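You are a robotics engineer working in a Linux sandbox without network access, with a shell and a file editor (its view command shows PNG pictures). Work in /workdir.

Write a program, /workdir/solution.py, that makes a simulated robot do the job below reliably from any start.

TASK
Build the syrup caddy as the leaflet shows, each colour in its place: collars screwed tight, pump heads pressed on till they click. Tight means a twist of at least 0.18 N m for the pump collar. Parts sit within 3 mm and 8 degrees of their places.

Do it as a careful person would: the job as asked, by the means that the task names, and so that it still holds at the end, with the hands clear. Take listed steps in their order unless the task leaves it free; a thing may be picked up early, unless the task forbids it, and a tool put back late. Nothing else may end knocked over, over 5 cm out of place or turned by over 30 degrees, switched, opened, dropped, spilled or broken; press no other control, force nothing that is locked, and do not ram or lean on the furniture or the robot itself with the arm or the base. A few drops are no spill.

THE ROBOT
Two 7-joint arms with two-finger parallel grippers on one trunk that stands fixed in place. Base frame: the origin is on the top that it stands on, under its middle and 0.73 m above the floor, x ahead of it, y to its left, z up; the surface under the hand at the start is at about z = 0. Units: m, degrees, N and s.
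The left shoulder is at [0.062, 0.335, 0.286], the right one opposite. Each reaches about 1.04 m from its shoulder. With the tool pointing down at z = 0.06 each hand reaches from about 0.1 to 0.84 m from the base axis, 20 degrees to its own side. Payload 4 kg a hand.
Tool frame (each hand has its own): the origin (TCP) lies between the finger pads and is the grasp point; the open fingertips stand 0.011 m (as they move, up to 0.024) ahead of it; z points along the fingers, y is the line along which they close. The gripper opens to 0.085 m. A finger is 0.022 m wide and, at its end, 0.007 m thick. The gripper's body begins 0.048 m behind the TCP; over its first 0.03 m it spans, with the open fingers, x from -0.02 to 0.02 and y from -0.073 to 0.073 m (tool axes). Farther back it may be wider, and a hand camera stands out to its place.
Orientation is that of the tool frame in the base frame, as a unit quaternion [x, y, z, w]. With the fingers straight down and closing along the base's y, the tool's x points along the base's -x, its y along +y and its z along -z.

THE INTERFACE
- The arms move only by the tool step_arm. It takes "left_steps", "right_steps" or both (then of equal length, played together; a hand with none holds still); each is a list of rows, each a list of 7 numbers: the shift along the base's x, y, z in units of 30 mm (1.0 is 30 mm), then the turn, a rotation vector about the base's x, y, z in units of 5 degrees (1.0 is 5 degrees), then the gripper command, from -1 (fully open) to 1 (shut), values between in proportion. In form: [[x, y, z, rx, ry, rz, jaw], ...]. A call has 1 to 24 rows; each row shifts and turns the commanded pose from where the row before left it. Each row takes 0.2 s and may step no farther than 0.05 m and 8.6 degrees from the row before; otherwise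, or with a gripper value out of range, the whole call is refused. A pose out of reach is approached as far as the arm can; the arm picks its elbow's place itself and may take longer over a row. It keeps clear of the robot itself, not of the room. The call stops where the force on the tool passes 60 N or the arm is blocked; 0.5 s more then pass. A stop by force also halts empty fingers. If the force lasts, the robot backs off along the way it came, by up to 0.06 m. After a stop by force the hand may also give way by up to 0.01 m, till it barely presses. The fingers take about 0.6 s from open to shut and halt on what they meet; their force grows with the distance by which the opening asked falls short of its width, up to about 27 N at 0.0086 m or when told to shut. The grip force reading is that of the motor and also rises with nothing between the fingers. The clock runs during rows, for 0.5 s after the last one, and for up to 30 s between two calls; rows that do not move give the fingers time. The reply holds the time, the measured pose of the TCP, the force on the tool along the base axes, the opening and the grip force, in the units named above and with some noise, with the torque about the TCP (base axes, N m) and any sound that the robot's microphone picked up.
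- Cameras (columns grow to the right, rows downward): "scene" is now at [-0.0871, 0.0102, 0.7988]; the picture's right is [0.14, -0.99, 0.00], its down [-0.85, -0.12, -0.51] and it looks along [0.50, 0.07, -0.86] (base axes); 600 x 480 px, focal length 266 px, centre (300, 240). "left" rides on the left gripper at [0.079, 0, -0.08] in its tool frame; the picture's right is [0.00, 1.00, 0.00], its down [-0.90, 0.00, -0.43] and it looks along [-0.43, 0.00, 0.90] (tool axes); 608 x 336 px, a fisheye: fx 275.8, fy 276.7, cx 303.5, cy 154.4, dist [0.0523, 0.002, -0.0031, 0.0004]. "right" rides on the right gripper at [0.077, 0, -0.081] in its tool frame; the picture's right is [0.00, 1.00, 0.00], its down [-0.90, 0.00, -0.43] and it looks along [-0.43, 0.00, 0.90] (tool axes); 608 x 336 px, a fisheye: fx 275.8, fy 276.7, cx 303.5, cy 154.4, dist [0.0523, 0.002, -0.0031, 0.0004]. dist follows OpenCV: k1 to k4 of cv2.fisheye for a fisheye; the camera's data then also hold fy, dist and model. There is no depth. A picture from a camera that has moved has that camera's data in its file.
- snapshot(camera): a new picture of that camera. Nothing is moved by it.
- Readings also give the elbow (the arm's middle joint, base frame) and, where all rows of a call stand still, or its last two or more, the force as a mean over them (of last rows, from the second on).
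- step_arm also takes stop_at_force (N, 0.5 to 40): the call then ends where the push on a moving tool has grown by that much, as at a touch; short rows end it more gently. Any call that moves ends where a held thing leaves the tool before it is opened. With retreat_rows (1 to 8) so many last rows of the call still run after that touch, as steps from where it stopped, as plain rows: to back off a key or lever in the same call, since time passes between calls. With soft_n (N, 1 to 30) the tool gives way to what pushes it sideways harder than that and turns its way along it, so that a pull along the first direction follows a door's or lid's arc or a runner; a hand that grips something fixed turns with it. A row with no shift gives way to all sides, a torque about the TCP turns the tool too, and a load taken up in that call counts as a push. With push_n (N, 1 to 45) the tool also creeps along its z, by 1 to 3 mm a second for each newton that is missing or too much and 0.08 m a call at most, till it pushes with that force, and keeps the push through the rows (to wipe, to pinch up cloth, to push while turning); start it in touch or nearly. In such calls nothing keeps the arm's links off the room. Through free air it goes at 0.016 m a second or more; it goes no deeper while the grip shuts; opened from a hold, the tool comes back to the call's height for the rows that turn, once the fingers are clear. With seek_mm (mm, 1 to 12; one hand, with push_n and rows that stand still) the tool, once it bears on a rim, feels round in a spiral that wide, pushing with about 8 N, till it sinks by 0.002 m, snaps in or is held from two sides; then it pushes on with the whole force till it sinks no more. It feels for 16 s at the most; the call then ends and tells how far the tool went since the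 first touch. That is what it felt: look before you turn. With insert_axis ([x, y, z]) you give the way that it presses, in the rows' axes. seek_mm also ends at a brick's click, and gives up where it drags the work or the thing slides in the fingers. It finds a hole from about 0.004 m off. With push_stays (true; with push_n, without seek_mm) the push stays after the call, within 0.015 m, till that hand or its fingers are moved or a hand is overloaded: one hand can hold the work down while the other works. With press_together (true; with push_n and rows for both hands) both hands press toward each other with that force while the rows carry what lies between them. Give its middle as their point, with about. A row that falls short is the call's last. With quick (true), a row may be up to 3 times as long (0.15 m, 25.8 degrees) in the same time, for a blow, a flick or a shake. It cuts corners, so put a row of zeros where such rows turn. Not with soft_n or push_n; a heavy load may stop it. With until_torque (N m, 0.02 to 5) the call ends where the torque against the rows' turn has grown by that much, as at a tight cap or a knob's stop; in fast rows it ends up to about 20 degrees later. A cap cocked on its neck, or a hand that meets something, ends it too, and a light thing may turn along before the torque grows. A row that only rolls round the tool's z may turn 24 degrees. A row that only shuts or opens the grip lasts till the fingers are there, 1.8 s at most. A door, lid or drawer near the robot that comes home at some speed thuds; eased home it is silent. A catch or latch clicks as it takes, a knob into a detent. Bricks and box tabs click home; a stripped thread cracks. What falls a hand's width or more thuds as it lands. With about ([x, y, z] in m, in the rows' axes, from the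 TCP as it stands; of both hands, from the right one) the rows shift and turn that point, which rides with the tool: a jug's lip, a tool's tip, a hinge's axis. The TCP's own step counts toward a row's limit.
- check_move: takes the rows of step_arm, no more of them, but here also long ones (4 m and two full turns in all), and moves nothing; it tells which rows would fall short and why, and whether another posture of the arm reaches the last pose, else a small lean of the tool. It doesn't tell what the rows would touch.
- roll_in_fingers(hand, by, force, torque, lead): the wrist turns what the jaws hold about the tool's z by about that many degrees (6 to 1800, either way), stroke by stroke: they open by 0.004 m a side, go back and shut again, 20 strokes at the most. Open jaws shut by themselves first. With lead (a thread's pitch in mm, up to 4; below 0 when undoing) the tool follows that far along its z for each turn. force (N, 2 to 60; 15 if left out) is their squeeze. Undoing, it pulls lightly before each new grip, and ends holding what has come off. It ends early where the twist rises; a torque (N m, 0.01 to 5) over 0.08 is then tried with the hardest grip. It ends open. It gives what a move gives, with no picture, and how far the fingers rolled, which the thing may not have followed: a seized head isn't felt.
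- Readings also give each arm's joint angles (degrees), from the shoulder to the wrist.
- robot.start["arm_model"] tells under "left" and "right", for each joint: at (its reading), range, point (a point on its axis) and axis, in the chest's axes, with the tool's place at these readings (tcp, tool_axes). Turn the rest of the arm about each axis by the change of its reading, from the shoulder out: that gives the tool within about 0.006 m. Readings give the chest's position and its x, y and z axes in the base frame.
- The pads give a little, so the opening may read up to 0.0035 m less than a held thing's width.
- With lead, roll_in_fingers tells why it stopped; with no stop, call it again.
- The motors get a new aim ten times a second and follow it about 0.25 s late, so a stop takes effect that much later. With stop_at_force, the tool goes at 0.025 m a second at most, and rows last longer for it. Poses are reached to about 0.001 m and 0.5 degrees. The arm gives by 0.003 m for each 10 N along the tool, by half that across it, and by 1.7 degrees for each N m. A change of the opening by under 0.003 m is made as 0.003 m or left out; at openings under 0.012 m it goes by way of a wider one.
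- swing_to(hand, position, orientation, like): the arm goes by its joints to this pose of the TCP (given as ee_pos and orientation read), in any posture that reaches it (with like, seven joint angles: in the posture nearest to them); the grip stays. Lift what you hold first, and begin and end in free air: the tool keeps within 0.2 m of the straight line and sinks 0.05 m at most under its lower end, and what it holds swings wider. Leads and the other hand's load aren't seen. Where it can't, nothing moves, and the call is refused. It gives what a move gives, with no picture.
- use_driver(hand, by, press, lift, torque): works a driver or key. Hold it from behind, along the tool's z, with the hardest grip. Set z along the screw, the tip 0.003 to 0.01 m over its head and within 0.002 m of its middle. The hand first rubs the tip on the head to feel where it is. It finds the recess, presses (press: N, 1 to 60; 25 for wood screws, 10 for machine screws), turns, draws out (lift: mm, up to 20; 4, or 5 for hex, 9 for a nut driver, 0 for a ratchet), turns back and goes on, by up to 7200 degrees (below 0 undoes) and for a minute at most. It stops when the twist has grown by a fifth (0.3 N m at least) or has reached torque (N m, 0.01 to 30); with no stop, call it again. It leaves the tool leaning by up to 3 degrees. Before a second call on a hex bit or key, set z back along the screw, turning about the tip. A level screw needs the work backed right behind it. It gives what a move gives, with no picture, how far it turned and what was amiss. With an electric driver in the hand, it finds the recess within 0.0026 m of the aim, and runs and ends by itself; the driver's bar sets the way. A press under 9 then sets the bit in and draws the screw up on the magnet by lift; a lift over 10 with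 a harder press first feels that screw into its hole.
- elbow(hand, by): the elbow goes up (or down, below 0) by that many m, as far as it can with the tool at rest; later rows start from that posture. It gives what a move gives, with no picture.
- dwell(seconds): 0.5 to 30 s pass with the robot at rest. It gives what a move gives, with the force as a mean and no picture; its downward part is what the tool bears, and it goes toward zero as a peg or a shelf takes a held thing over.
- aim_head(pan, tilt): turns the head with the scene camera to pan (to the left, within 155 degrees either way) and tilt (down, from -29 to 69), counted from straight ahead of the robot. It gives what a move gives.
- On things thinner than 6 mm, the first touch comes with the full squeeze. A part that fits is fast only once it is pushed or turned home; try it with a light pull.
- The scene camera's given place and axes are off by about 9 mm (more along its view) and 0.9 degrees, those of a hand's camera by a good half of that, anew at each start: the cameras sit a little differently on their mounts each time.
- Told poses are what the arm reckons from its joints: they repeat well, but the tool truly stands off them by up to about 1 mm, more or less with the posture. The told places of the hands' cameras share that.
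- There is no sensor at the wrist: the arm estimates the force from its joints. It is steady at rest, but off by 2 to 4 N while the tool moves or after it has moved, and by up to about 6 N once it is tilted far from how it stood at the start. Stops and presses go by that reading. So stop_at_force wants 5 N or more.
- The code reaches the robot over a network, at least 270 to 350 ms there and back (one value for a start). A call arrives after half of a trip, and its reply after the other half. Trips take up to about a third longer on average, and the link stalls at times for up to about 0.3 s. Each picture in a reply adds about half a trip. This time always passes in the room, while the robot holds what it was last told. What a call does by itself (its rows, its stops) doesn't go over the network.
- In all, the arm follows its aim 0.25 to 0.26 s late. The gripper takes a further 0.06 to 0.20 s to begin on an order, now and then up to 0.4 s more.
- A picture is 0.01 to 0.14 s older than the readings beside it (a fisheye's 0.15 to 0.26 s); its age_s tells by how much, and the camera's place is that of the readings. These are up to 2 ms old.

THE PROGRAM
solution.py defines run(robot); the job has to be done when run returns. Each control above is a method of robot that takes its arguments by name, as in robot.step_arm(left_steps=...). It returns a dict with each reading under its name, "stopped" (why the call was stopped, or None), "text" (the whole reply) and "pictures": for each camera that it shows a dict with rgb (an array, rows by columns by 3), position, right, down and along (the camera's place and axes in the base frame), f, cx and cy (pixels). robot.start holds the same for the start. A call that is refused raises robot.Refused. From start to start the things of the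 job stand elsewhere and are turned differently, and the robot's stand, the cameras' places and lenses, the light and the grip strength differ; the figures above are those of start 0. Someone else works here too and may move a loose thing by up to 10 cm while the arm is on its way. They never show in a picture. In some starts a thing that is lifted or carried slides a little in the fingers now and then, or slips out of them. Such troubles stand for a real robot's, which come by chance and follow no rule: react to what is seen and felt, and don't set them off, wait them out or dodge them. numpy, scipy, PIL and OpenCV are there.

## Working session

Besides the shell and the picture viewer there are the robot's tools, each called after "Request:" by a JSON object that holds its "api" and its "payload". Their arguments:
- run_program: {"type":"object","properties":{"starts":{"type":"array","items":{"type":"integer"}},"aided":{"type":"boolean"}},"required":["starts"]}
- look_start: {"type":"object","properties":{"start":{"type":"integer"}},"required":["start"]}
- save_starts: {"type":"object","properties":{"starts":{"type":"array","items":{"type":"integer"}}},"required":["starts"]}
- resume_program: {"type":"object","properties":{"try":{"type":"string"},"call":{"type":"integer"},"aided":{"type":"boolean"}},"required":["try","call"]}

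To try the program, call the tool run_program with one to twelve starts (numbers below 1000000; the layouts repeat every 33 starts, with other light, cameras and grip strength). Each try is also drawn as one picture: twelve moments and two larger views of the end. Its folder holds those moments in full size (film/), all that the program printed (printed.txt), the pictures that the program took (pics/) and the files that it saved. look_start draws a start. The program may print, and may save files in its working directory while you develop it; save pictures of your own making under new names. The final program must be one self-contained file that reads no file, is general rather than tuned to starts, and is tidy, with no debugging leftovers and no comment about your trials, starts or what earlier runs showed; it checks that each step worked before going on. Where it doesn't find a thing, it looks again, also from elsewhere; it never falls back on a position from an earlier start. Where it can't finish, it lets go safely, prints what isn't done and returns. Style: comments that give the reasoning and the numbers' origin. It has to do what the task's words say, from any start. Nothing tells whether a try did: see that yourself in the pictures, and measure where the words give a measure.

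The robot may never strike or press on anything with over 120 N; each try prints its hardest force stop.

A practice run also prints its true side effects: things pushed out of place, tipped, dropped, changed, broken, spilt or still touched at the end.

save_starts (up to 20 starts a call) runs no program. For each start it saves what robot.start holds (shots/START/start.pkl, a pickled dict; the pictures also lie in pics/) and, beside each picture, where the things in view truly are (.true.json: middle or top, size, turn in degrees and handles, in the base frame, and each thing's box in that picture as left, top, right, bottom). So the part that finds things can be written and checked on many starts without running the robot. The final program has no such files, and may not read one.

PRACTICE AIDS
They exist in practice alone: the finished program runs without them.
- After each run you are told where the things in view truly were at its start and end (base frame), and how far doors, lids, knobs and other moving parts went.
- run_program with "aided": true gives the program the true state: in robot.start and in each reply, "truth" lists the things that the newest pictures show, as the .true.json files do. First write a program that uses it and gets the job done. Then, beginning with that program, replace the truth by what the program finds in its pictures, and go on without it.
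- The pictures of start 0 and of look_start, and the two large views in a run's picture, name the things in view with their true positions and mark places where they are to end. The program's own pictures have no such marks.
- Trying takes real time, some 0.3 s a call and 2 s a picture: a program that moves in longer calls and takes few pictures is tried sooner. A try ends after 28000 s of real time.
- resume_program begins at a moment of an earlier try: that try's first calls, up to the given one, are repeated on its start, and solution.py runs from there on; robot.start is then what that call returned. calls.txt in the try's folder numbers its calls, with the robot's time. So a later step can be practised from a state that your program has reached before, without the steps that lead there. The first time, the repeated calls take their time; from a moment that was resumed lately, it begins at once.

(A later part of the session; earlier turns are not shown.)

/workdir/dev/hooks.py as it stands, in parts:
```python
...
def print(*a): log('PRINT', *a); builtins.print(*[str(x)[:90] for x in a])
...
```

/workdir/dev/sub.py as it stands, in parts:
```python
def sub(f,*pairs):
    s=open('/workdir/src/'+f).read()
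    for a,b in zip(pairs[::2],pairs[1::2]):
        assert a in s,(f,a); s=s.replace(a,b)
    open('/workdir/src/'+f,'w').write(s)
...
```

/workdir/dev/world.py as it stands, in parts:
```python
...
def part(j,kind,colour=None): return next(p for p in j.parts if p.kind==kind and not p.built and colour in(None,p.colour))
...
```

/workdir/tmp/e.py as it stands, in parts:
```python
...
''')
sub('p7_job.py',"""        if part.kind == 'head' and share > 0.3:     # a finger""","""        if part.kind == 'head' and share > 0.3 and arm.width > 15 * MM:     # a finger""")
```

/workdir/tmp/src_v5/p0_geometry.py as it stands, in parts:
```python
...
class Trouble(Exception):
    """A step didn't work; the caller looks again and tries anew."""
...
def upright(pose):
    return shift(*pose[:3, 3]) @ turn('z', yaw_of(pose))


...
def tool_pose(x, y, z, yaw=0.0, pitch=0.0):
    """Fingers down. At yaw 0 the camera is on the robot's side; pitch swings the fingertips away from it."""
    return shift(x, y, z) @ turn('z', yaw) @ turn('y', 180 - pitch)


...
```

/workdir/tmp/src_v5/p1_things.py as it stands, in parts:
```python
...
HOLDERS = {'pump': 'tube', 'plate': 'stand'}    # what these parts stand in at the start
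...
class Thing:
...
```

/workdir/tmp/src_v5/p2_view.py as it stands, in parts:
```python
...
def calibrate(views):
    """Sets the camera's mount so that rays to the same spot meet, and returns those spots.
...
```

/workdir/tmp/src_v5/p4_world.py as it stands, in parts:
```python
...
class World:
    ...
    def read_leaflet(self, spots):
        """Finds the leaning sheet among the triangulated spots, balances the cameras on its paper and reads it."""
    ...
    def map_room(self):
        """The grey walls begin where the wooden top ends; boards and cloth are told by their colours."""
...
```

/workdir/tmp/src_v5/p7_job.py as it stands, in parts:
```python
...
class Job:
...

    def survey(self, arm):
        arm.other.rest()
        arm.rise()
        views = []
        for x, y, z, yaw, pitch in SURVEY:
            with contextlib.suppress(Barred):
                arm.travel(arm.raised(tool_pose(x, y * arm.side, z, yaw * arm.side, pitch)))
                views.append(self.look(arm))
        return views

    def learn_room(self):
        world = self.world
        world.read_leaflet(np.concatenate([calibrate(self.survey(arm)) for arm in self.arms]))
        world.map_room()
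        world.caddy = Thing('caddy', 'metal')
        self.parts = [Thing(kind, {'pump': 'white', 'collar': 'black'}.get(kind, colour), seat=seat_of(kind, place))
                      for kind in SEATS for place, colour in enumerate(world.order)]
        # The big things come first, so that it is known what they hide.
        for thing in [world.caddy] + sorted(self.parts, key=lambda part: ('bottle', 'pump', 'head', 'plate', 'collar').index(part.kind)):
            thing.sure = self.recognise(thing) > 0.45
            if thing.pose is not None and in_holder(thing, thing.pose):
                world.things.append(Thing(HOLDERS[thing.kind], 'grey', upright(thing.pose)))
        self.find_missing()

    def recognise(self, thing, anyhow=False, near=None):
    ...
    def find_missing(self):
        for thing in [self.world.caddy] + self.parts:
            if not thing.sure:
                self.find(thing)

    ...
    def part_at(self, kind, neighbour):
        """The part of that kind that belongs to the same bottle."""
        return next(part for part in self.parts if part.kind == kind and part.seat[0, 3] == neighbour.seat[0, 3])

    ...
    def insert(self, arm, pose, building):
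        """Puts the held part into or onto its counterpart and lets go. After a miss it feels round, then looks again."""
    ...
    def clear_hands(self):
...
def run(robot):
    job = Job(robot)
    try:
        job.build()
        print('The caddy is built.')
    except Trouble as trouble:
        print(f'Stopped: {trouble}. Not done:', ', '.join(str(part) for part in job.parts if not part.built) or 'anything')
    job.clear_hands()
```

```bash
cd /workdir && cat src/p4_world.py
```

```text
# ---------------------------------------------------------------------------------------- the room

CELL = 5 * MM
XS, YS = np.arange(0.03, 0.78, CELL), np.arange(-0.66, 0.66, CELL)     # the part of the top that is mapped
RIGHT_END = -0.72                                                      # furniture stands beyond the top's right end
LEAFLET = 420, 300                                                     # mm, an A3 sheet
FREE = (10, 10, 8, 20, 20, 20)                                         # slack of a thing that may lean
FLAT = (10, 10, 0.7, 0.5, 0.5, 15)                                     # slack of a thing that rests on the level

# How each kind can rest: what points up in its frame, and after how much yaw it looks the same again.
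# A lying bottle rests on its foot and its shoulder, a pump on its tube's end and its flange, a head on
# its skirt, its cap and its spout.
RESTS = {
    'bottle': [((0, 0, 1), 90), ((1, 0, 0.035), 360)],
    'pump': [((1, 0, 0.11), 360)],
    'collar': [((0, 0, 1), 1), ((0, 0, -1), 1), ((1, 0, 0), 180)],
    'head': [((0, 0, 1), 360), ((0, 0, -1), 360), ((-0.26, 0.94, 0.23), 360), ((-0.26, -0.94, 0.23), 360)],
    'plate': [((0, 1, 0), 180)],
}


def resting(up):
    """The least turn that brings a direction of a part's frame to the top."""
    axis = cross(np.array(up, float), UP)
    return turn(unit(axis) if norm(axis) > 1e-6 else 'x', angle_between(np.array(up, float), UP))


def settled(part, pose, levels):
    """The nearest pose in which the part rests flat; it is put on one of the levels if one is near."""
    ups = np.array([up for up, _ in RESTS[part.kind]] + [UP])
    ups = np.concatenate([ups @ turn('z', 360 * k / SYMMETRY[part.kind])[:3, :3] for k in range(SYMMETRY[part.kind])])
    up = ups[np.argmin(angle_between(ups, pose[2, :3]))]
    centre = carry(pose, part.middle)
    flat = shift(*centre) @ resting(pose[:3, :3] @ up) @ shift(*-centre) @ pose
    gaps = np.array(levels) - carry(flat, part.corners)[:, 2].min()
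    gap = gaps[np.argmin(np.abs(gaps))]
    return moved(flat, gap * UP * (abs(gap) < 5 * MM))


def mosaic(views, points, value, screens=None, behind=False):
    """The mean over the views of value(view, pixels) at some points; near views count more."""
    total = count = np.zeros(points.shape[:-1])
    for view in views:
        pixels = view.project(points)
        weight = view.read(view.clear, pixels) * ramp(norm(points - view.eye), 0.62, 0.3)
        if screens is not None:
            weight *= ~screens.hide(points.reshape(-1, 3), view.eye, behind).reshape(weight.shape)
        total, count = total + weight * value(view, pixels), count + weight
    return total / np.maximum(count, 0.3)


def slide(sheet, thing, heights, band):
    """Slides a thing's plan over a map, to where the map is highest under it and lowest in a band round it.

    Returns that difference and the thing's pose there. The band's edges are distances from the thing.
    """
    half = round((thing.reach + band[1]) / CELL)
    gaps = thing.distance(grid(*[np.arange(-half, half + 1) * CELL] * 2, heights)).min(-1)
    under, beside = gaps <= band[0] / 3, (gaps > band[0]) & (gaps < band[1])
    score = cv2.filter2D(sheet, -1, under / under.sum() - beside / beside.sum())
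    i, j = np.unravel_index(score.argmax(), score.shape)
    return score[i, j], moved(thing.pose, np.array([XS[i], YS[j], 0]))


def matching(colour):
    return lambda view, pixels: view.read(view.mask(colour), pixels) / 255


class World:
    """What is known of the room and of the things in it."""

    def __init__(self):
        self.views = []
        self.things = []        # everything with a pose
        self.caddy = self.leaflet = None
        self.order = COLOURS    # from left to right, as the leaflet shows
        self.walls = (0.6, 0.44)    # x of the wall ahead and y of the wall to the left; cautious till they are measured
        self.floor = np.zeros((len(XS), len(YS)))       # heights of the top and the boards
        self.bumps = self.floor                         # the same with the cloth and a cell's margin

    def screens(self, *without):
        return Screens([thing for thing in self.things if thing not in without])

    def alike(self, part):
        """The other things that show a part's syrup colour."""
        return Screens([thing for thing in self.things if thing is not part and thing.colour == part.colour and part.colour in COLOURS], 2 * MM)

    def read_leaflet(self, spots):
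        """Finds the leaning sheet among the triangulated spots, balances the cameras on its paper and reads it."""
        spots = spots[spots[:, 2] > 0.03]
        terms = np.c_[spots[:, 1:], np.ones(len(spots))]
        tries = [np.linalg.lstsq(terms[three], spots[three, 0], rcond=None)[0]
                 for three in np.random.default_rng(0).integers(len(spots), size=(60, 3))]
        on = max((np.abs(terms @ plane - spots[:, 0]) < 4 * MM for plane in tries), key=np.sum)
        skew, lean, ahead = np.linalg.lstsq(terms[on], spots[on, 0], rcond=None)[0]
        y = np.median(spots[on, 1])
        foot = shift(ahead + skew * y, y) @ turn('z', -90 - np.degrees(np.arctan(skew)))
        sheet = turn('x', -np.degrees(np.arctan(lean)))

        def on_sheet(left, right, low, high):
            return carry(foot @ sheet, grid(np.arange(left, right, 2), [0], np.arange(low, high, 2))[:, 0] * MM)

        for camera in {id(view.camera): view.camera for view in self.views}.values():
            shots = [(view, view.project(on_sheet(-120, 120, 20, 200))) for view in self.views if view.camera is camera]
            rgb = np.concatenate([view.read(view.rgb, pixels)[view.read(view.clear, pixels) > 0] for view, pixels in shots])
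            camera.white = np.median(rgb[rgb.sum(1) > np.median(rgb.sum(1))], 0).astype(np.float32)
        # Low down the paper stands out against the wooden top: that tells where its sides are.
        paper = mosaic(self.views, on_sheet(-340, 340, 4, 40), matching('grey')).mean(1)
        foot = foot @ shift((-340 + LEAFLET[0] / 2 + 2 * np.argmax(np.convolve(paper, np.ones(LEAFLET[0] // 2), 'valid'))) * MM)
        # The last of its eight panels shows the caddy from above, with the slots toward the reader.
        panel = on_sheet(LEAFLET[0] / 4, LEAFLET[0] / 2, 20, LEAFLET[1] * 0.4)
        columns = {colour: (mosaic(self.views, panel, matching(colour)) ** 2).sum(1) for colour in COLOURS}
        if min(column.sum() for column in columns.values()) < 2:
            raise Trouble("the leaflet can't be read")
        self.order = sorted(COLOURS, key=lambda colour: np.argmax(ndimage.gaussian_filter1d(columns[colour], 3)))
        # The stand behind the sheet is taken to fill the space under it.
        back, top = np.sin(np.arctan(lean)) * LEAFLET[1], np.cos(np.arctan(lean)) * LEAFLET[1]
        self.leaflet = Thing('leaflet', pose=foot @ sheet, shape=[Prism(0, LEAFLET[1], LEAFLET[0], 8, y=4)])
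        steps = [Prism(0, top * k / 5, LEAFLET[0], back / 5, y=back * (k + 0.5) / 5) for k in range(1, 6)]
        self.things += [self.leaflet, Thing('easel', pose=foot, shape=steps)]

    def map_room(self):
        """The grey walls begin where the wooden top ends; boards and cloth are told by their colours."""
        screens = Screens([self.leaflet])
        grey = mosaic(self.views, grid(XS, YS, [0.0])[:, :, 0], matching('grey'), screens)

        def wall(places, profile, beyond):
            rise = ndimage.gaussian_filter1d(profile, 1.5, order=1)
            return places[np.argmax(rise * (places > beyond))]

        beside = np.abs(np.abs(YS - self.leaflet.pose[1, 3]) - 0.32) < 0.08
        self.walls = (wall(XS, grey[:, beside].mean(1), self.leaflet.pose[0, 3] + 0.1),
                      wall(YS, grey[(XS > 0.2) & (XS < 0.65)].mean(0), self.leaflet.pose[1, 3] + 0.3))
        points = grid(XS, YS, [BOARD])[:, :, 0]
        boards, cloth = (mosaic(self.views, points, matching(colour), screens) for colour in ('board', 'cloth'))
        for _ in range(2):
            sheet = ramp(boards, 0.1, 0.5) * (self.floor == 0)
            score, pose = max((slide(sheet, Thing('board', pose=turn('z', yaw)), [BOARD / 2], (0, 0.025)) for yaw in range(-90, 90, 2)),
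                              key=lambda found: found[0])
            if score > 0.3:
                self.floor[Thing('board', pose=pose).distance(points) < MM] = BOARD
        # The crumpled cloth rises from its rim to about 30 mm.
        cloth = ndimage.binary_fill_holes(ndimage.binary_closing(ndimage.binary_opening(cloth > 0.5, np.ones((2, 2))), iterations=2))
        self.bumps = ndimage.grey_dilation(np.maximum(self.floor, (ndimage.distance_transform_edt(cloth) * CELL).clip(0, 0.03)), 3)

    def floor_at(self, points, heights=None):
        i, j = (np.rint((points[..., k] - axis[0]) / CELL).astype(int).clip(0, len(axis) - 1) for k, axis in enumerate((XS, YS)))
        return (self.floor if heights is None else heights)[i, j]

    def levels(self, points):
        """The heights at which something could rest under these points: on the top, a board or the caddy's plate."""
        levels = set(self.floor_at(points))
        if self.caddy.distance(points * (1, 1, 0) + 6 * MM * UP).min() < 0:
            levels.add(SEATS['bottle'] * MM)
        return sorted(levels)

    def skyline(self, held=None):
        """The height at which things are carried: 25 mm over the tallest loose thing."""
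        return 0.025 + max([0.147] + [carry(thing.pose, thing.corners)[:, 2].max() for thing in self.things
                                      if thing.colour and thing is not held and thing.pose[2, 3] < 0.16])

    def clearance(self, balls, things):
        """For each row of balls, their least distance from the top, the walls and the things (50 mm at most)."""
        centres, radii = balls[..., :3], balls[..., 3]
        gaps = centres[..., 2] - self.floor_at(centres, self.bumps) + 2 * MM      # heights are known best
        for axis, wall in enumerate(self.walls):
            gaps = np.minimum(gaps, wall - 6 * MM - centres[..., axis])     # a wall is found to about a map cell
        gaps = np.minimum(gaps, centres[..., 1] - RIGHT_END)
        low, high = centres.min((0, 1)), centres.max((0, 1))
        for thing in things:
            if norm(thing.centre - thing.centre.clip(low, high)) < thing.reach + 0.1:
                near = norm(centres - thing.centre) < thing.reach + radii + 0.05
                gaps[near] = np.minimum(gaps[near], thing.distance(centres[near]))
        return (gaps - radii).min(-1).clip(None, 0.05)

    def best_views(self, thing, centre, views, count):
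        """The views that show most of the thing there, the near ones first."""
        screens = self.screens(thing)
        probes = centre + 0.4 * thing.reach * np.r_[np.eye(3)[:2], -np.eye(3)[:2], [UP * 0.5, UP * 0.1]]
        worth = [np.mean(view.read(view.clear, view.project(probes)) * ~screens.hide(probes, view.eye)) / norm(centre - view.eye)
                 for view in views]
        return [views[k] for k in np.argsort(worth)[::-1][:count] if worth[k] > 0.3 * max(worth)]

    def find_caddy(self, caddy, views):
        """Edges at the plate's and at the sockets' height line up over the views: slide their pattern over them."""
        def edges(view, pixels):
            logs = cv2.GaussianBlur(np.log(view.rgb[..., 2] + np.float32(20)), (0, 0), 1.2)
            return view.read(np.hypot(*np.gradient(logs)).clip(0, 0.08), pixels)

        sheets = []
        for prisms in (caddy.shape[:1], caddy.shape[1:4]):
            points = grid(XS, YS, [prisms[0].corners[-1, 2]])[:, :, 0]
            sheet = mosaic(views, points, edges, Screens([self.leaflet])) * mosaic(views, points, matching('grey')).clip(0.1, 0.5)
            sheets.append((prisms, sheet - ndimage.uniform_filter(sheet, 7)))
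        guesses = []
        for yaw in range(-180, 180, 3):
            score = 0
            for prisms, sheet in sheets:
                pattern = np.zeros((65, 65), np.uint8)
                for prism in prisms:
                    corners = carry(turn('z', yaw), prism.corners[:len(prism.corners) // 2])[:, 1::-1] / CELL + 32
                    cv2.polylines(pattern, [np.rint(corners * 16).astype(np.int32)], True, 255, 1, cv2.LINE_AA, 4)
                score = score + cv2.filter2D(sheet.astype(np.float32), -1, pattern / np.float32(255))
            i, j = np.unravel_index(score.argmax(), score.shape)
            guesses.append((score[i, j], shift(XS[i], YS[j]) @ turn('z', yaw)))
        return self.best_fit(caddy, [max(guesses, key=lambda guess: guess[0])[1]], views, FLAT)

    def best_fit(self, thing, guesses, views, slack):
        """Fits each guess; returns the best pose and the share of its outline that was found."""
        if not guesses:
            return None, 0.0
        screens = self.screens(thing)
        views = self.best_views(thing, carry(guesses[0], thing.middle), views, 7)
        if len(guesses) > 3:
            rough = [fit(thing, pose, views[:5], screens, slack, (8, 5, 3)) for pose in guesses]
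            guesses = [pose for pose, _ in sorted(rough, key=lambda found: -found[1])[:3]]
        pose, share = max((fit(thing, pose, views, screens, slack) for pose in guesses), key=lambda found: found[1])
        return lettering_up(pose, views, screens) if thing.kind == 'plate' else pose, share

    def spots(self, part, views, heights, size):
        """Places where the views agree on a patch of the part's colour and this size that no known thing explains."""
        colour, alike = part.colour, self.alike(part)
        share = np.mean([mosaic(views, grid(XS, YS, [z])[:, :, 0], matching(colour), alike, True) for z in heights], 0)
        score = ndimage.gaussian_filter(share, size / CELL / 4) - ndimage.gaussian_filter(share, size / CELL)
        peaks = np.argwhere((score == ndimage.maximum_filter(score, 7)) & (score > 0.03))
        peaks = peaks[np.argsort(-score[tuple(peaks.T)])]
        places = np.c_[XS[peaks[:, 0]], YS[peaks[:, 1]], np.full(len(peaks), np.mean(heights))]
        free = (places[:, 0] < self.walls[0]) & (places[:, 1] < self.walls[1]) & (places[:, 1] > RIGHT_END + 0.12)
        for thing in self.things:
            if thing.kind not in ('caddy', 'stand'):
                free &= thing.distance(places) > (10 * MM if thing.colour in (colour, '') and colour not in COLOURS else 0)
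        return places[free]

    def guesses(self, part, spot, views, ways):
        """The poses near the spot that the part's colour fills best without spilling over; `ways` are as in RESTS."""
        cell = part.reach / 10
        corner = np.r_[spot[:2] - 18 * cell, 0]
        block = mosaic(self.best_views(part, spot, views, 7), corner + cell * grid(*[np.arange(37)] * 3), matching(part.colour)) ** 2
        probes = grid(*[np.arange(-12, 13) * cell] * 3).reshape(-1, 3) + part.middle
        depth = np.min([prism.distance(probes) for prism in part.shape], 0)
        inside, shell = (some[::len(some) // 60 + 1] for some in (probes[depth < 0.2 * cell], probes[np.abs(depth - 3 * cell) < cell / 2]))
        nudges = grid(np.arange(-6, 7), np.arange(-6, 7), [0]).reshape(-1, 1, 1, 3)
        found = []
        for up, period in ways:
            rest = resting(up) @ shift(*-part.middle)
            height = max(self.levels(spot[None])) - carry(rest, part.corners)[:, 2].min()
            poses = np.array([shift(*spot[:2], height) @ turn('z', yaw) @ rest for yaw in range(0, period, 12)])
            filled = []
            for points in (inside, shell):
                index = (np.rint((carry(poses, points) - corner) / cell).astype(int) + nudges).clip(0, 36)
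                filled.append(np.mean(block[index[..., 0], index[..., 1], index[..., 2]], -1))
            score = filled[0] - 0.5 * filled[1]
            best = score.max(0)
            peaks = np.flatnonzero(best == ndimage.maximum_filter1d(best, 5, mode='wrap'))
            for yaw in peaks[np.argsort(-best[peaks])][:3]:
                found.append((best[yaw], moved(poses[yaw], nudges[score[:, yaw].argmax(), 0, 0] * cell)))
        found.sort(key=lambda guess: -guess[0])
        return [pose for score, pose in found[:7] if score > max(0.03, 0.45 * found[0][0])]

    def fit_at(self, part, spot, views):
        """The part's pose near a spot, and the share of its outline that was found."""
        guesses = self.guesses(part, spot, views, RESTS[part.kind] + [(UP, 180)] * (part.kind == 'plate'))
        pose, share = self.best_fit(part, guesses, views, FLAT)
        if pose is None or part.kind == 'plate' and share > 0.3:
            return pose, share
        starts = [pose] + guesses[:1]
        # On a board's edge a part leans away from the board.
        centre, ring = carry(pose, part.middle), Prism(0, 0, 2).corners / MM
        uphill = self.floor_at(centre + 0.8 * part.reach * ring) @ ring
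        if norm(uphill) > BOARD:
            lean = turn(unit(cross(uphill, UP)), np.degrees(BOARD / part.reach))
            starts.append(shift(*centre[:2], part.middle[2] + BOARD / 2) @ lean @ turn('z', yaw_of(pose)) @ shift(*-part.middle))
        return self.steadiest(part, self.best_fit(part, starts, views, FREE), views, (pose, share))

    def patches(self, part, spot, views):
        return Patches(part, spot, self.best_views(part, spot, views, 6), self.screens(part), self.alike(part))

    def fit_anyhow(self, part, spot, views):
        """As fit_at, for a part that may have come to rest on other things, any way up."""
        pose, share = self.best_fit(part, list(self.patches(part, spot, views).likeliest(spot, max(self.levels(spot[None])))), views, FREE)
        return pose, share - 0.1        # so much freedom finds some edges nearly anywhere

    def doubted(self, part, pose, share, views):
        """A fit's share, less what chance may have added to it."""
        if pose is None:
            return pose, share
        centre = carry(pose, part.middle)
        overlap = self.patches(part, centre, views).overlap(pose[None])[0]
        on_cloth = self.floor_at(centre + Prism(0, 0, 60).corners, self.bumps).max() > BOARD
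        # Any two pale edges look a little like a lying pump, and the cloth's folds like something of mango colour.
        share -= 0.18 * (part.kind == 'pump' and tilt_of(pose) > 45) + 0.25 * (part.colour == 'mango' and on_cloth)
        return pose, share * (ramp(overlap, 0.05, 0.2) if part.colour in COLOURS else 1)

    def refit(self, part, views):
        """Fits the part again from where it is thought to be."""
        return self.steadiest(part, self.best_fit(part, [part.pose], views, FREE), views)

    def steadiest(self, part, leaning, views, flat=(None, 0.0)):
        """Chooses between a free fit and resting flat; each is a pose with its share.

        A free fit gains up to 0.1 even on a part that rests flat. So a smaller gain counts only for a clear
        lean at a place where something can prop the part up: a board's edge, the cloth or another thing.
        """
        pose, share = leaning
        corners = carry(pose, part.corners)
        level = settled(part, pose, self.levels(corners))
        flat = max(flat, self.best_fit(part, [level], views, FLAT), key=lambda found: found[1])
        propped = np.ptp(np.r_[self.floor_at(corners), self.floor_at(corners, self.bumps)]) > 0 \
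            or any(thing.distance(corners).min() < 6 * MM for thing in self.things if thing is not part)
        clear = propped and apart(level, pose)[1] > 4 and not in_holder(part, pose)
        return leaning if share > flat[1] + (0.04 if clear else 0.15) else flat

    def find_part(self, part, views, anyhow=False, near=None):
        """Tries the likeliest spots of the part's colour, if asked only those within 0.2 m of `near`.

        With `anyhow`, odd poses are tried too if the usual ones fail.
        """
        heights, size = {'bottle': ((0.03, 0.05), 0.07), 'plate': ((0.012, 0.035), 0.04)}.get(part.kind, ((0.016,), 0.035))
        best = self.find_in_tube(part, views) if part.kind == 'pump' else (None, 0.0)
        if part.kind == 'pump' and best[1] < 0.5:
            best = max(best, self.find_lying(part, views), key=lambda found: found[1])
        spots = [spot for spot in self.spots(part, views, heights, size) if near is None or norm((spot - near)[:2]) < 0.2][:4]
        tries = [(self.fit_at, spot, 0.5) for spot in spots] + [(self.fit_anyhow, spot, 0.4) for spot in spots[:2] if anyhow]
        for method, spot, enough in tries:
            if best[1] < enough:
                best = max(best, self.doubted(part, *method(part, spot, views), views), key=lambda found: found[1])
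        return best

    def empty_holders(self, part):
        """The poses in which the part could stand in a tube, stand or slot that no other part is in."""
        feet = [thing.pose for thing in self.things if thing.kind == HOLDERS.get(part.kind)]
        if part.kind == 'plate':
            feet += [self.caddy.pose @ seat_of('plate', place) for place in range(3)]
        others = [thing for thing in self.things if thing.kind == part.kind and thing is not part]
        return [foot for foot in feet if all(apart(foot, other.pose)[0] > 0.02 for other in others)]

    def fit_standing(self, part, foot, views):
        """Fits a part that stands in a holder or at its place. A plate can lean by 16 degrees in its stand."""
        views, screens = self.best_views(part, carry(foot, part.middle), views, 5), self.screens(part)
        upright, *leaning = (fit(part, foot @ turn('x', lean), views, screens, (2, 2, 0.5, 1, 1, 4), (5, 3, 2, 2))
                             for lean in ((0, -16, 16) if part.kind == 'plate' else (0,)))
        return max([upright] + [(pose, share - 0.08) for pose, share in leaning], key=lambda found: found[1])

    def find_in_tube(self, pump, views):
        """A pump stands in a grey tube, unless it has fallen."""
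        both = Thing('pump', 'grey', shape=SHAPES['tube'] + pump.shape[3:])
        spots = self.spots(both, views, (0.03, 0.06, 0.09, 0.12), 0.03)[:3]
        return max((self.best_fit(both, [shift(*spot[:2], self.floor_at(spot))], views, FLAT) for spot in spots),
                   key=lambda found: found[1], default=(None, 0.0))

    def find_lying(self, pump, views):
        """Much is as pale as a fallen pump, but little else is a narrow ridge of light in its shape."""
        def ridges(view, pixels):
            logs = cv2.GaussianBlur(np.log(view.rgb[..., 2] + np.float32(20)), (0, 0), 1.2)
            ridge = cv2.morphologyEx(logs, cv2.MORPH_TOPHAT, np.ones((35, 35)))     # the flange is up to 35 pixels wide
            return view.read(ridge.clip(0, 0.4), pixels) * matching('grey')(view, pixels)

        points = grid(XS, YS, [9 * MM])[:, :, 0] + self.floor[..., None] * UP
        sheet = mosaic(views, points, ridges, Screens(self.things, 3 * MM))
        rest = resting(RESTS['pump'][0][0]) @ shift(*-pump.middle)
        rest = moved(rest, -carry(rest, pump.corners)[:, 2].min() * UP)
        guesses = [slide(sheet, pump.placed(turn('z', yaw) @ rest), np.arange(3, 16, 3) * MM, (7 * MM, 15 * MM)) for yaw in range(0, 360, 6)]
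        scores = np.array([score for score, _ in guesses])
        peaks = np.flatnonzero((scores == ndimage.maximum_filter1d(scores, 5, mode='wrap')) & (scores > 0.5 * scores.max()))
        poses = [guesses[peak][1] for peak in peaks[np.argsort(-scores[peaks])][:4]]
        fits = [self.best_fit(pump, [moved(pose, self.floor_at(carry(pose, pump.middle)) * UP)], views, FLAT) for pose in poses]
        pose, share = max(fits, key=lambda found: found[1], default=(None, 0.0))
        return (pose, share) if pose is None else self.doubted(pump, *self.refit(pump.placed(pose), views), views)
```

```bash
cd /workdir && sed -n '1,38p;62,188p;240,290p' src/p3_fit.py
```

```text
# --------------------------------------------------------------------------------- fitting outlines

def ramp(value, zero, one):
    return np.minimum(np.maximum((value - zero) / (one - zero), 0), 1)


def likeness(colour, rgb):
    """How well white-balanced pixels match a colour, from 0 to 1.

    Shade hardly changes the logarithms of red over green and of green over blue. Measured as (red, yellow):
    lime (-0.55, 1.0), mango (0.45, 1.2), ginger (1.1, 0.2), cloth (0.2, 0.9), boards (0.2, 0.35), top (0.2, 0.15).
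    Highlights draw each of them toward (0, 0).
    """
    logs = np.log(rgb + 0.03)
    red, yellow = logs[..., 0] - logs[..., 1], logs[..., 1] - logs[..., 2]
    light = np.maximum(rgb[..., 0], rgb[..., 1])
    if colour == 'lime':
        return ramp(red, -0.08, -0.25) * ramp(yellow, 0.0, 0.2)
    if colour == 'mango':
        shaded = ramp(red - 0.12 * yellow, 0.17, 0.27) * ramp(yellow, 0.45, 0.7) * ramp(yellow - red, 0.0, 0.2)
        shining = ramp(light, 1.15, 1.35) * ramp(red, 0.15, 0.25) * ramp(yellow - 0.4 * red, 0.0, 0.08)
        return np.maximum(shaded, shining)
    if colour == 'ginger':
        return ramp(red - 0.8 * yellow, 0.17, 0.35) * ramp(red, 0.22, 0.4)
    if colour == 'cloth':
        return ramp(yellow, 0.5, 0.7) * ramp(red - 0.12 * yellow, 0.22, 0.14) * ramp(red, -0.05, 0.05)
    if colour == 'board':
        return ramp(yellow - 0.5 * red, 0.12, 0.2) * ramp(yellow, 0.75, 0.6) * ramp(red, 0.03, 0.1)
    grey = ramp(red + yellow, 0.26, 0.12) * ramp(red - yellow, -0.4, -0.2)
    if colour == 'black':
        return ramp(light, 0.5, 0.33) * ramp(red + yellow, 0.45, 0.25) * ramp(red - yellow, -0.6, -0.3)
    if colour == 'white':
        return grey * ramp(light, 0.5, 0.62) * ramp(red + yellow, -0.2, -0.1)
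    return grey


def outline(thing, pose, eye, spacing):
    """Points on the thing's edges as seen from the eye, `spacing` radians apart.

    Returns the points, their outward normals and whether each lies on the outer outline.
    """
    ahead = unit(carry(pose, thing.middle) - eye)
    right = unit(cross(ahead, np.eye(3)[np.argmin(np.abs(ahead))]))
    axes = np.array([right, cross(ahead, right), ahead]).T
    rims = [rim for rim, way in RIMS.get(thing.kind, ()) if pose[:3, :3] @ way @ unit(eye - carry(pose, rim.middle)) > 0.2]
    points, normals, hulls = [], [], []
    for prism in thing.shape + rims:
        corners = (carry(pose, prism.corners) - eye) @ axes
        flat = 1000 * corners[:, :2] / corners[:, 2:].clip(0.01)
        ring = corners[cv2.convexHull(flat.astype(np.float32), returnPoints=False)[:, 0]]
        after = np.concatenate([ring[1:], ring[:1]])
        hulls.append(unit(cross(after, ring)))
        run = np.append(0, np.cumsum(norm(unit(after) - unit(ring))))
        at = np.interp(np.arange(spacing / 2, run[-1], spacing), run, np.arange(len(run)))
        edge, part = at.astype(int), (at % 1)[:, None]
        points.append(ring[edge] * (1 - part) + after[edge] * part)
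        normals.append(hulls[-1][edge])
    counts = [len(some) for some in points]
    on_rim = np.repeat(np.arange(len(points)) >= len(thing.shape), counts)
    on_label = on_rim & np.repeat([prism.half[2] > 0 for prism in thing.shape + rims], counts)
    points, normals = np.concatenate(points), np.concatenate(normals)
    beside = unit(points) + 0.005 * normals
    outer = np.all([(sides @ beside.T).max(0) > 0 for sides in hulls[:len(thing.shape)]], 0)
    points = points @ axes.T + eye
    keep = outer != on_rim
    if thing.kind == 'caddy':
        # Walls and mouths are darker than the faces that look up, so all normals are to point from dark to light.
        owner, height = np.repeat(np.arange(len(counts)), counts), carry(inverse(pose), points)[:, 2]
        tops = np.array([prism.corners[-1, 2] for prism in thing.shape + rims])
        keep, on_label = on_rim | ((owner > 0) & (height < tops[owner] - MM)), owner == len(thing.shape)
        outer[:] = False
    if thing.kind in ('caddy', 'pump'):     # only these hide some of their own inner edges
        keep[keep & ~outer] = ~Screens([thing.placed(pose)], -0.8 * MM).hide(points[keep & ~outer], eye)
    normals[on_label] *= -1                 # the colour ends at a label just as at the outline
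    return points[keep], normals[keep] @ axes.T, (outer | on_label)[keep]


def find_edges(colour, view, points, normals, outer, span):
    """Along each normal, within `span` pixels: how many pixels off the edge is, how distinct, and whether in view."""
    step = 1.0 if span > 3 else 0.5
    offsets = np.arange(-span - 3, span + 3.01, step)
    pixels = view.project(points)
    across = view.project(points + normals * (norm(points - view.eye) / view.focal[0])[:, None]) - pixels
    rgb = view.colours(pixels[:, None] + offsets[:, None] * across[:, None])

    def at(values, by):
        return values[:, int((3 + by) / step):][:, :int(2 * span / step) + 1]

    match = likeness('grey' if colour == 'white' else colour, rgb)      # white is grey in the shade
    inside, outside = (at(match, -1.5) + at(match, -3)) / 2, (at(match, 2) + at(match, 3)) / 2
    change = at(rgb, 1) - at(rgb, -1)
    contrast = norm(change) / (norm(at(rgb, 0)) + 0.1)
    if colour in COLOURS:
        # Faces seen at a grazing angle are washed out, so an edge counts a little even without the colour inside it.
        strength = (0.3 + 0.7 * inside) * (1 - outside) * (contrast + 0.2 * (span > 3) * (at(match, -1) - at(match, 1)).clip(0))
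    elif colour == 'black':
        strength = (0.8 * inside + 0.2) * contrast * (change.sum(-1) > 0)
    else:
        strength = (inside + 0.05) * np.sqrt(contrast) * (0.65 - 0.3 * outside)
    strength = np.where(outer[:, None], strength, contrast * (0.3 + 0.7 * np.maximum(inside, outside)))
    if colour == 'metal':
        strength = (0.3 + 0.7 * outside) * contrast * (change.sum(-1) > 0)
    offsets = at(offsets[None], 0)[0]
    best = offsets[np.argmax(strength * np.exp(-0.5 * (offsets / span) ** 2), 1)]
    near = np.abs(offsets - best[:, None]) <= 1.01
    peak = (strength * near).max(1)
    weights = near * (strength - 0.6 * peak[:, None]).clip(0) + 1e-9
    seen = view.read(view.clear, pixels - 2 * across) & view.read(view.clear, pixels + 2 * across)
    return weights @ offsets / weights.sum(1), ramp(peak, 0.05, 0.22), seen > 0


def fit(thing, pose, views, screens, slack, spans=(8, 8, 5, 3, 2, 2), frame=None):
    """Moves a pose till the thing's outline lies on the edges in the pictures.

    `slack` holds how far it is likely to be off: three shifts in mm and three turns in degrees, along the
    axes of `frame` (the base's if left out). Returns the pose and the share of the outline that was found.
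    """
    axes = np.eye(3) if frame is None else frame[:3, :3]
    scale = np.r_[np.multiply(slack[:3], MM), np.radians(slack[3:])]
    pose, so_far, share = pose.copy(), np.zeros(6), 0.0
    for span in spans:
        centre, rows, unseen = carry(pose, thing.middle), [], 0
        for view in views:
            spacing = np.clip(thing.reach / norm(centre - view.eye) / 14, 0.006, 0.02) * (2 if span > 3 else 1)
            points, normals, outer = outline(thing, pose, view.eye, spacing)
            offsets, distinct, seen = find_edges(thing.colour, view, points, normals, outer, span)
            seen &= ~screens.hide(points, view.eye) & (outer | (span <= 5) | (thing.kind == 'caddy'))
            slope = np.c_[normals @ axes, cross(points - centre, normals) @ axes] * scale
            rows.append(np.c_[slope * (view.focal[0] / norm(points - view.eye))[:, None], offsets, distinct][seen])
            unseen += np.sum(~seen)
        rows = np.concatenate(rows or [np.zeros((0, 8))])
        if len(rows) < 8:
            return pose, 0.0
        slopes, offsets, distinct = rows[:, :6], rows[:, 6], rows[:, 7]
        step = np.zeros(6)
        for noise in (span, span / 2, span / 4):
            # Neighbouring points err alike, so each counts as a fifth of a measurement.
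            weights = distinct / (1 + ((offsets - slopes @ step) / noise) ** 2) ** 2 / noise ** 2 / 5
            step = np.linalg.solve((slopes.T * weights) @ slopes + np.eye(6), (slopes.T * weights) @ offsets - so_far)
        so_far += step
        found = distinct / (1 + (offsets - slopes @ step) ** 2)
        share = found.sum() / (len(rows) + 0.15 * unseen)
        if thing.kind == 'caddy':
            # Its long edges still match after a push along them, so the short ones have to match too.
            short = (unit(slopes[:, :3] / scale[:3]) @ pose[:3, 0]) ** 2
            share = min(share, found @ short / short.sum())
        spin = Rotation.from_rotvec(axes @ (step * scale)[3:]).as_matrix()
        pose[:3, :3], pose[:3, 3] = spin @ pose[:3, :3], spin @ (pose[:3, 3] - centre) + centre + axes @ (step * scale)[:3]
    return pose, share


def search(thing, pose, view, screens, slack, frame=None, tries=16):
    """As fit, for one close picture. Edges lie near each other there, so it also tries from starts round the best so far."""
    axes = np.eye(3) if frame is None else frame[:3, :3]
    best = fit(thing, pose, [view], screens, slack, (12, 8, 5, 5, 3, 2), frame)
    for k, figures in enumerate(np.random.default_rng(0).normal(size=(tries, 6)) * slack):
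        start, figures = (pose, figures) if k < tries / 2 else (best[0], figures / 3)
        centre, spin = carry(start, thing.middle), axes @ figures[3:]
        start = shift(*centre + axes @ figures[:3] * MM) @ turn(unit(spin), norm(spin)) @ shift(*-centre) @ start
        best = max(best, fit(thing, start, [view], screens, slack, (12, 8, 5, 5, 3, 2)[2 * (k >= tries / 2):], frame), key=lambda found: found[1])
    return best


class Patches:
    """The patches of a part's colour that some views show round a spot. They rate many poses at once, edges aside."""

    def __init__(self, part, spot, views, screens, alike):
        self.part, self.cell, self.sheets = part, part.reach / 20, []
        for view in views:
            frame = shift(*view.eye) @ inverse(resting(spot - view.eye))
            across = np.arange(-44, 45) * self.cell
            points = carry(frame, grid(across, across, [norm(spot - view.eye)]).reshape(-1, 3))
            pixels = view.project(points)
            match, clear = view.read(view.mask(part.colour), pixels) / 255, view.read(view.clear, pixels)
            # The colour tells nothing where a known thing has it too, and its lack little where the part may be hidden.
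            pro = clear * match * ~alike.hide(points, view.eye, True)
            contra = clear * (1 - match) * (1 - 0.8 * screens.hide(points, view.eye))
            self.sheets.append((inverse(frame), norm(spot - view.eye), np.stack([pro, contra], 1).reshape(89, 89, 2)))

    def overlap(self, poses, blur=0.5):
        """For each pose, the area that its silhouettes and the patches have in common, over that of both together."""
        points, normals = skin_of(self.part.kind)
        common, both = np.zeros(len(poses)), 1e-9
        for frame, distance, sheet in self.sheets:
            seen = frame @ poses
            local = carry(seen, points)
            cells = np.rint(local[..., :2] * (distance / self.cell / local[..., 2:]) + 44).astype(int).clip(0, 88)
            areas = np.maximum(-np.sum((normals @ seen[:, :3, :3].swapaxes(1, 2)) * local, -1) / distance, 0)
            pro, contra = np.einsum('ijk,ij->ki', cv2.GaussianBlur(sheet, (0, 0), blur)[cells[..., 0], cells[..., 1]], areas)
            common, both = common + pro, both + contra + sheet[..., 0].sum() * self.cell ** 2
        return common / both

    def likeliest(self, spot, floor):
        """The poses that overlap best, the best first: random ones are bred in ever smaller steps."""
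        part, random = self.part, np.random.default_rng(0)
        poses = np.tile(shift(*spot), (1, 1, 1))
        for number, size in enumerate((1, 0.4, 0.3, 0.25, 0.2, 0.15, 0.12, 0.09, 0.06, 0.04, 0.03)):
            brood = np.repeat(poses[:, None], 20 if number else 2400, 1)
            steps = size * random.normal(size=(*brood.shape[:2], 6)) * (np.arange(brood.shape[1]) > 0)[:, None]
            brood[..., :3, 3] += 0.4 * part.reach * steps[..., :3]
            brood[..., :3, :3] = Rotation.from_rotvec((1 if number else 2) * steps[..., 3:].reshape(-1, 3)).as_matrix().reshape(*steps.shape[:2], 3, 3) @ brood[..., :3, :3]
            feet = brood.reshape(-1, 4, 4) @ shift(*-part.middle)
            sunk = (floor - carry(feet, skin_of(part.kind)[0][:30])[..., 2].min(1)).clip(0)
            scores = (self.overlap(feet, 0.5 + 6 * min(size, 0.5)) - 30 * sunk).reshape(brood.shape[:2])
            if number:
                brood, scores = brood[np.arange(len(brood)), scores.argmax(1)], scores.max(1)
            poses = brood.reshape(-1, 4, 4)[np.argsort(-scores.ravel())[:48 - 4 * number]]
        return poses @ shift(*-part.middle)
```

```bash
cd /workdir && python3 - <<'EOF'
import sys; sys.path.insert(0,'dev')
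from sub import *
sub('p7_job.py',
"    def survey(self, arm):\n", "    def survey(self, arm, aside=0):\n        \"\"\"Takes a picture from each survey pose, turned `aside` by so many degrees.\"\"\"\n",
"tool_pose(x, y * arm.side, z, yaw * arm.side, pitch)", "tool_pose(x, y * arm.side, z, yaw * arm.side + aside, pitch)",
"""    def learn_room(self):
        world = self.world
        world.read_leaflet(np.concatenate([calibrate(self.survey(arm)) for arm in self.arms]))
        world.map_room()
""", """    def study_leaflet(self):
        \"\"\"Calibrates the cameras and reads the leaflet; if that fails, it tries again from other sides.\"\"\"
        for aside in (0, 20, -20):
            try:
                self.world.read_leaflet(np.concatenate([calibrate(self.survey(arm, aside)) for arm in self.arms]))
                return
            except Trouble as trouble:
                print(f'Looking again: {trouble}.')
        raise Trouble("the leaflet can't be read")

    def learn_room(self):
        world = self.world
        self.study_leaflet()
        world.map_room()
""",
"""        for thing in [world.caddy] + sorted(self.parts, key=lambda part: ('bottle', 'pump', 'head', 'plate', 'collar').index(part.kind)):
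""", """        by_size = 'bottle', 'pump', 'head', 'plate', 'collar'
        for thing in [world.caddy] + sorted(self.parts, key=lambda part: by_size.index(part.kind)):
""",
"""                world.things.append(Thing(HOLDERS[thing.kind], 'grey', upright(thing.pose)))
        self.find_missing()
""", """                world.things.append(Thing(HOLDERS[thing.kind], 'grey', upright(thing.pose)))
""",
"""        print(f'Stopped: {trouble}. Not done:', ', '.join(str(part) for part in job.parts if not part.built) or 'anything')
    job.clear_hands()
""", """        missing = [f"{part.kind} ({job.part_at('bottle', part).colour})" for part in job.parts if not part.built]
        print(f'Stopped: {trouble}. Not done:', ', '.join(missing) or 'the whole job')
    finally:
        job.clear_hands()
""")
EOF
grep -n "survey\|learn_room" dev/hooks.py dev/world.py dev/drop.py | cut -c1-200; which black autopep8 yapf pyflakes ruff pycodestyle 2>/dev/null; awk 'length>120{print FILENAME":"FNR": "$0}' src/p*.py | sed 's/^src\/p\([0-9]\)_[a-z]*.py/\1/' | sed 's/:  */: /' | wc -l
```

```text
dev/hooks.py:65:for _m in ('find', 'look_at', 'survey', 'build_in', 'set_down', 'hand_over', 'tighten', 'insert', 'press_head', 'get_rid', 'review', 'aim_spout'): _wrap(Job, _m, enter=True)
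dev/hooks.py:105:        Job.learn_room = lambda j: restore(j, D, RESUME[1])
dev/world.py:1:"""rebuild the world of a run's survey offline"""
dev/world.py:18:        j.survey=lambda arm:arm.name; j.find_missing=lambda:None
dev/world.py:20:        try: j.learn_room()
73
```

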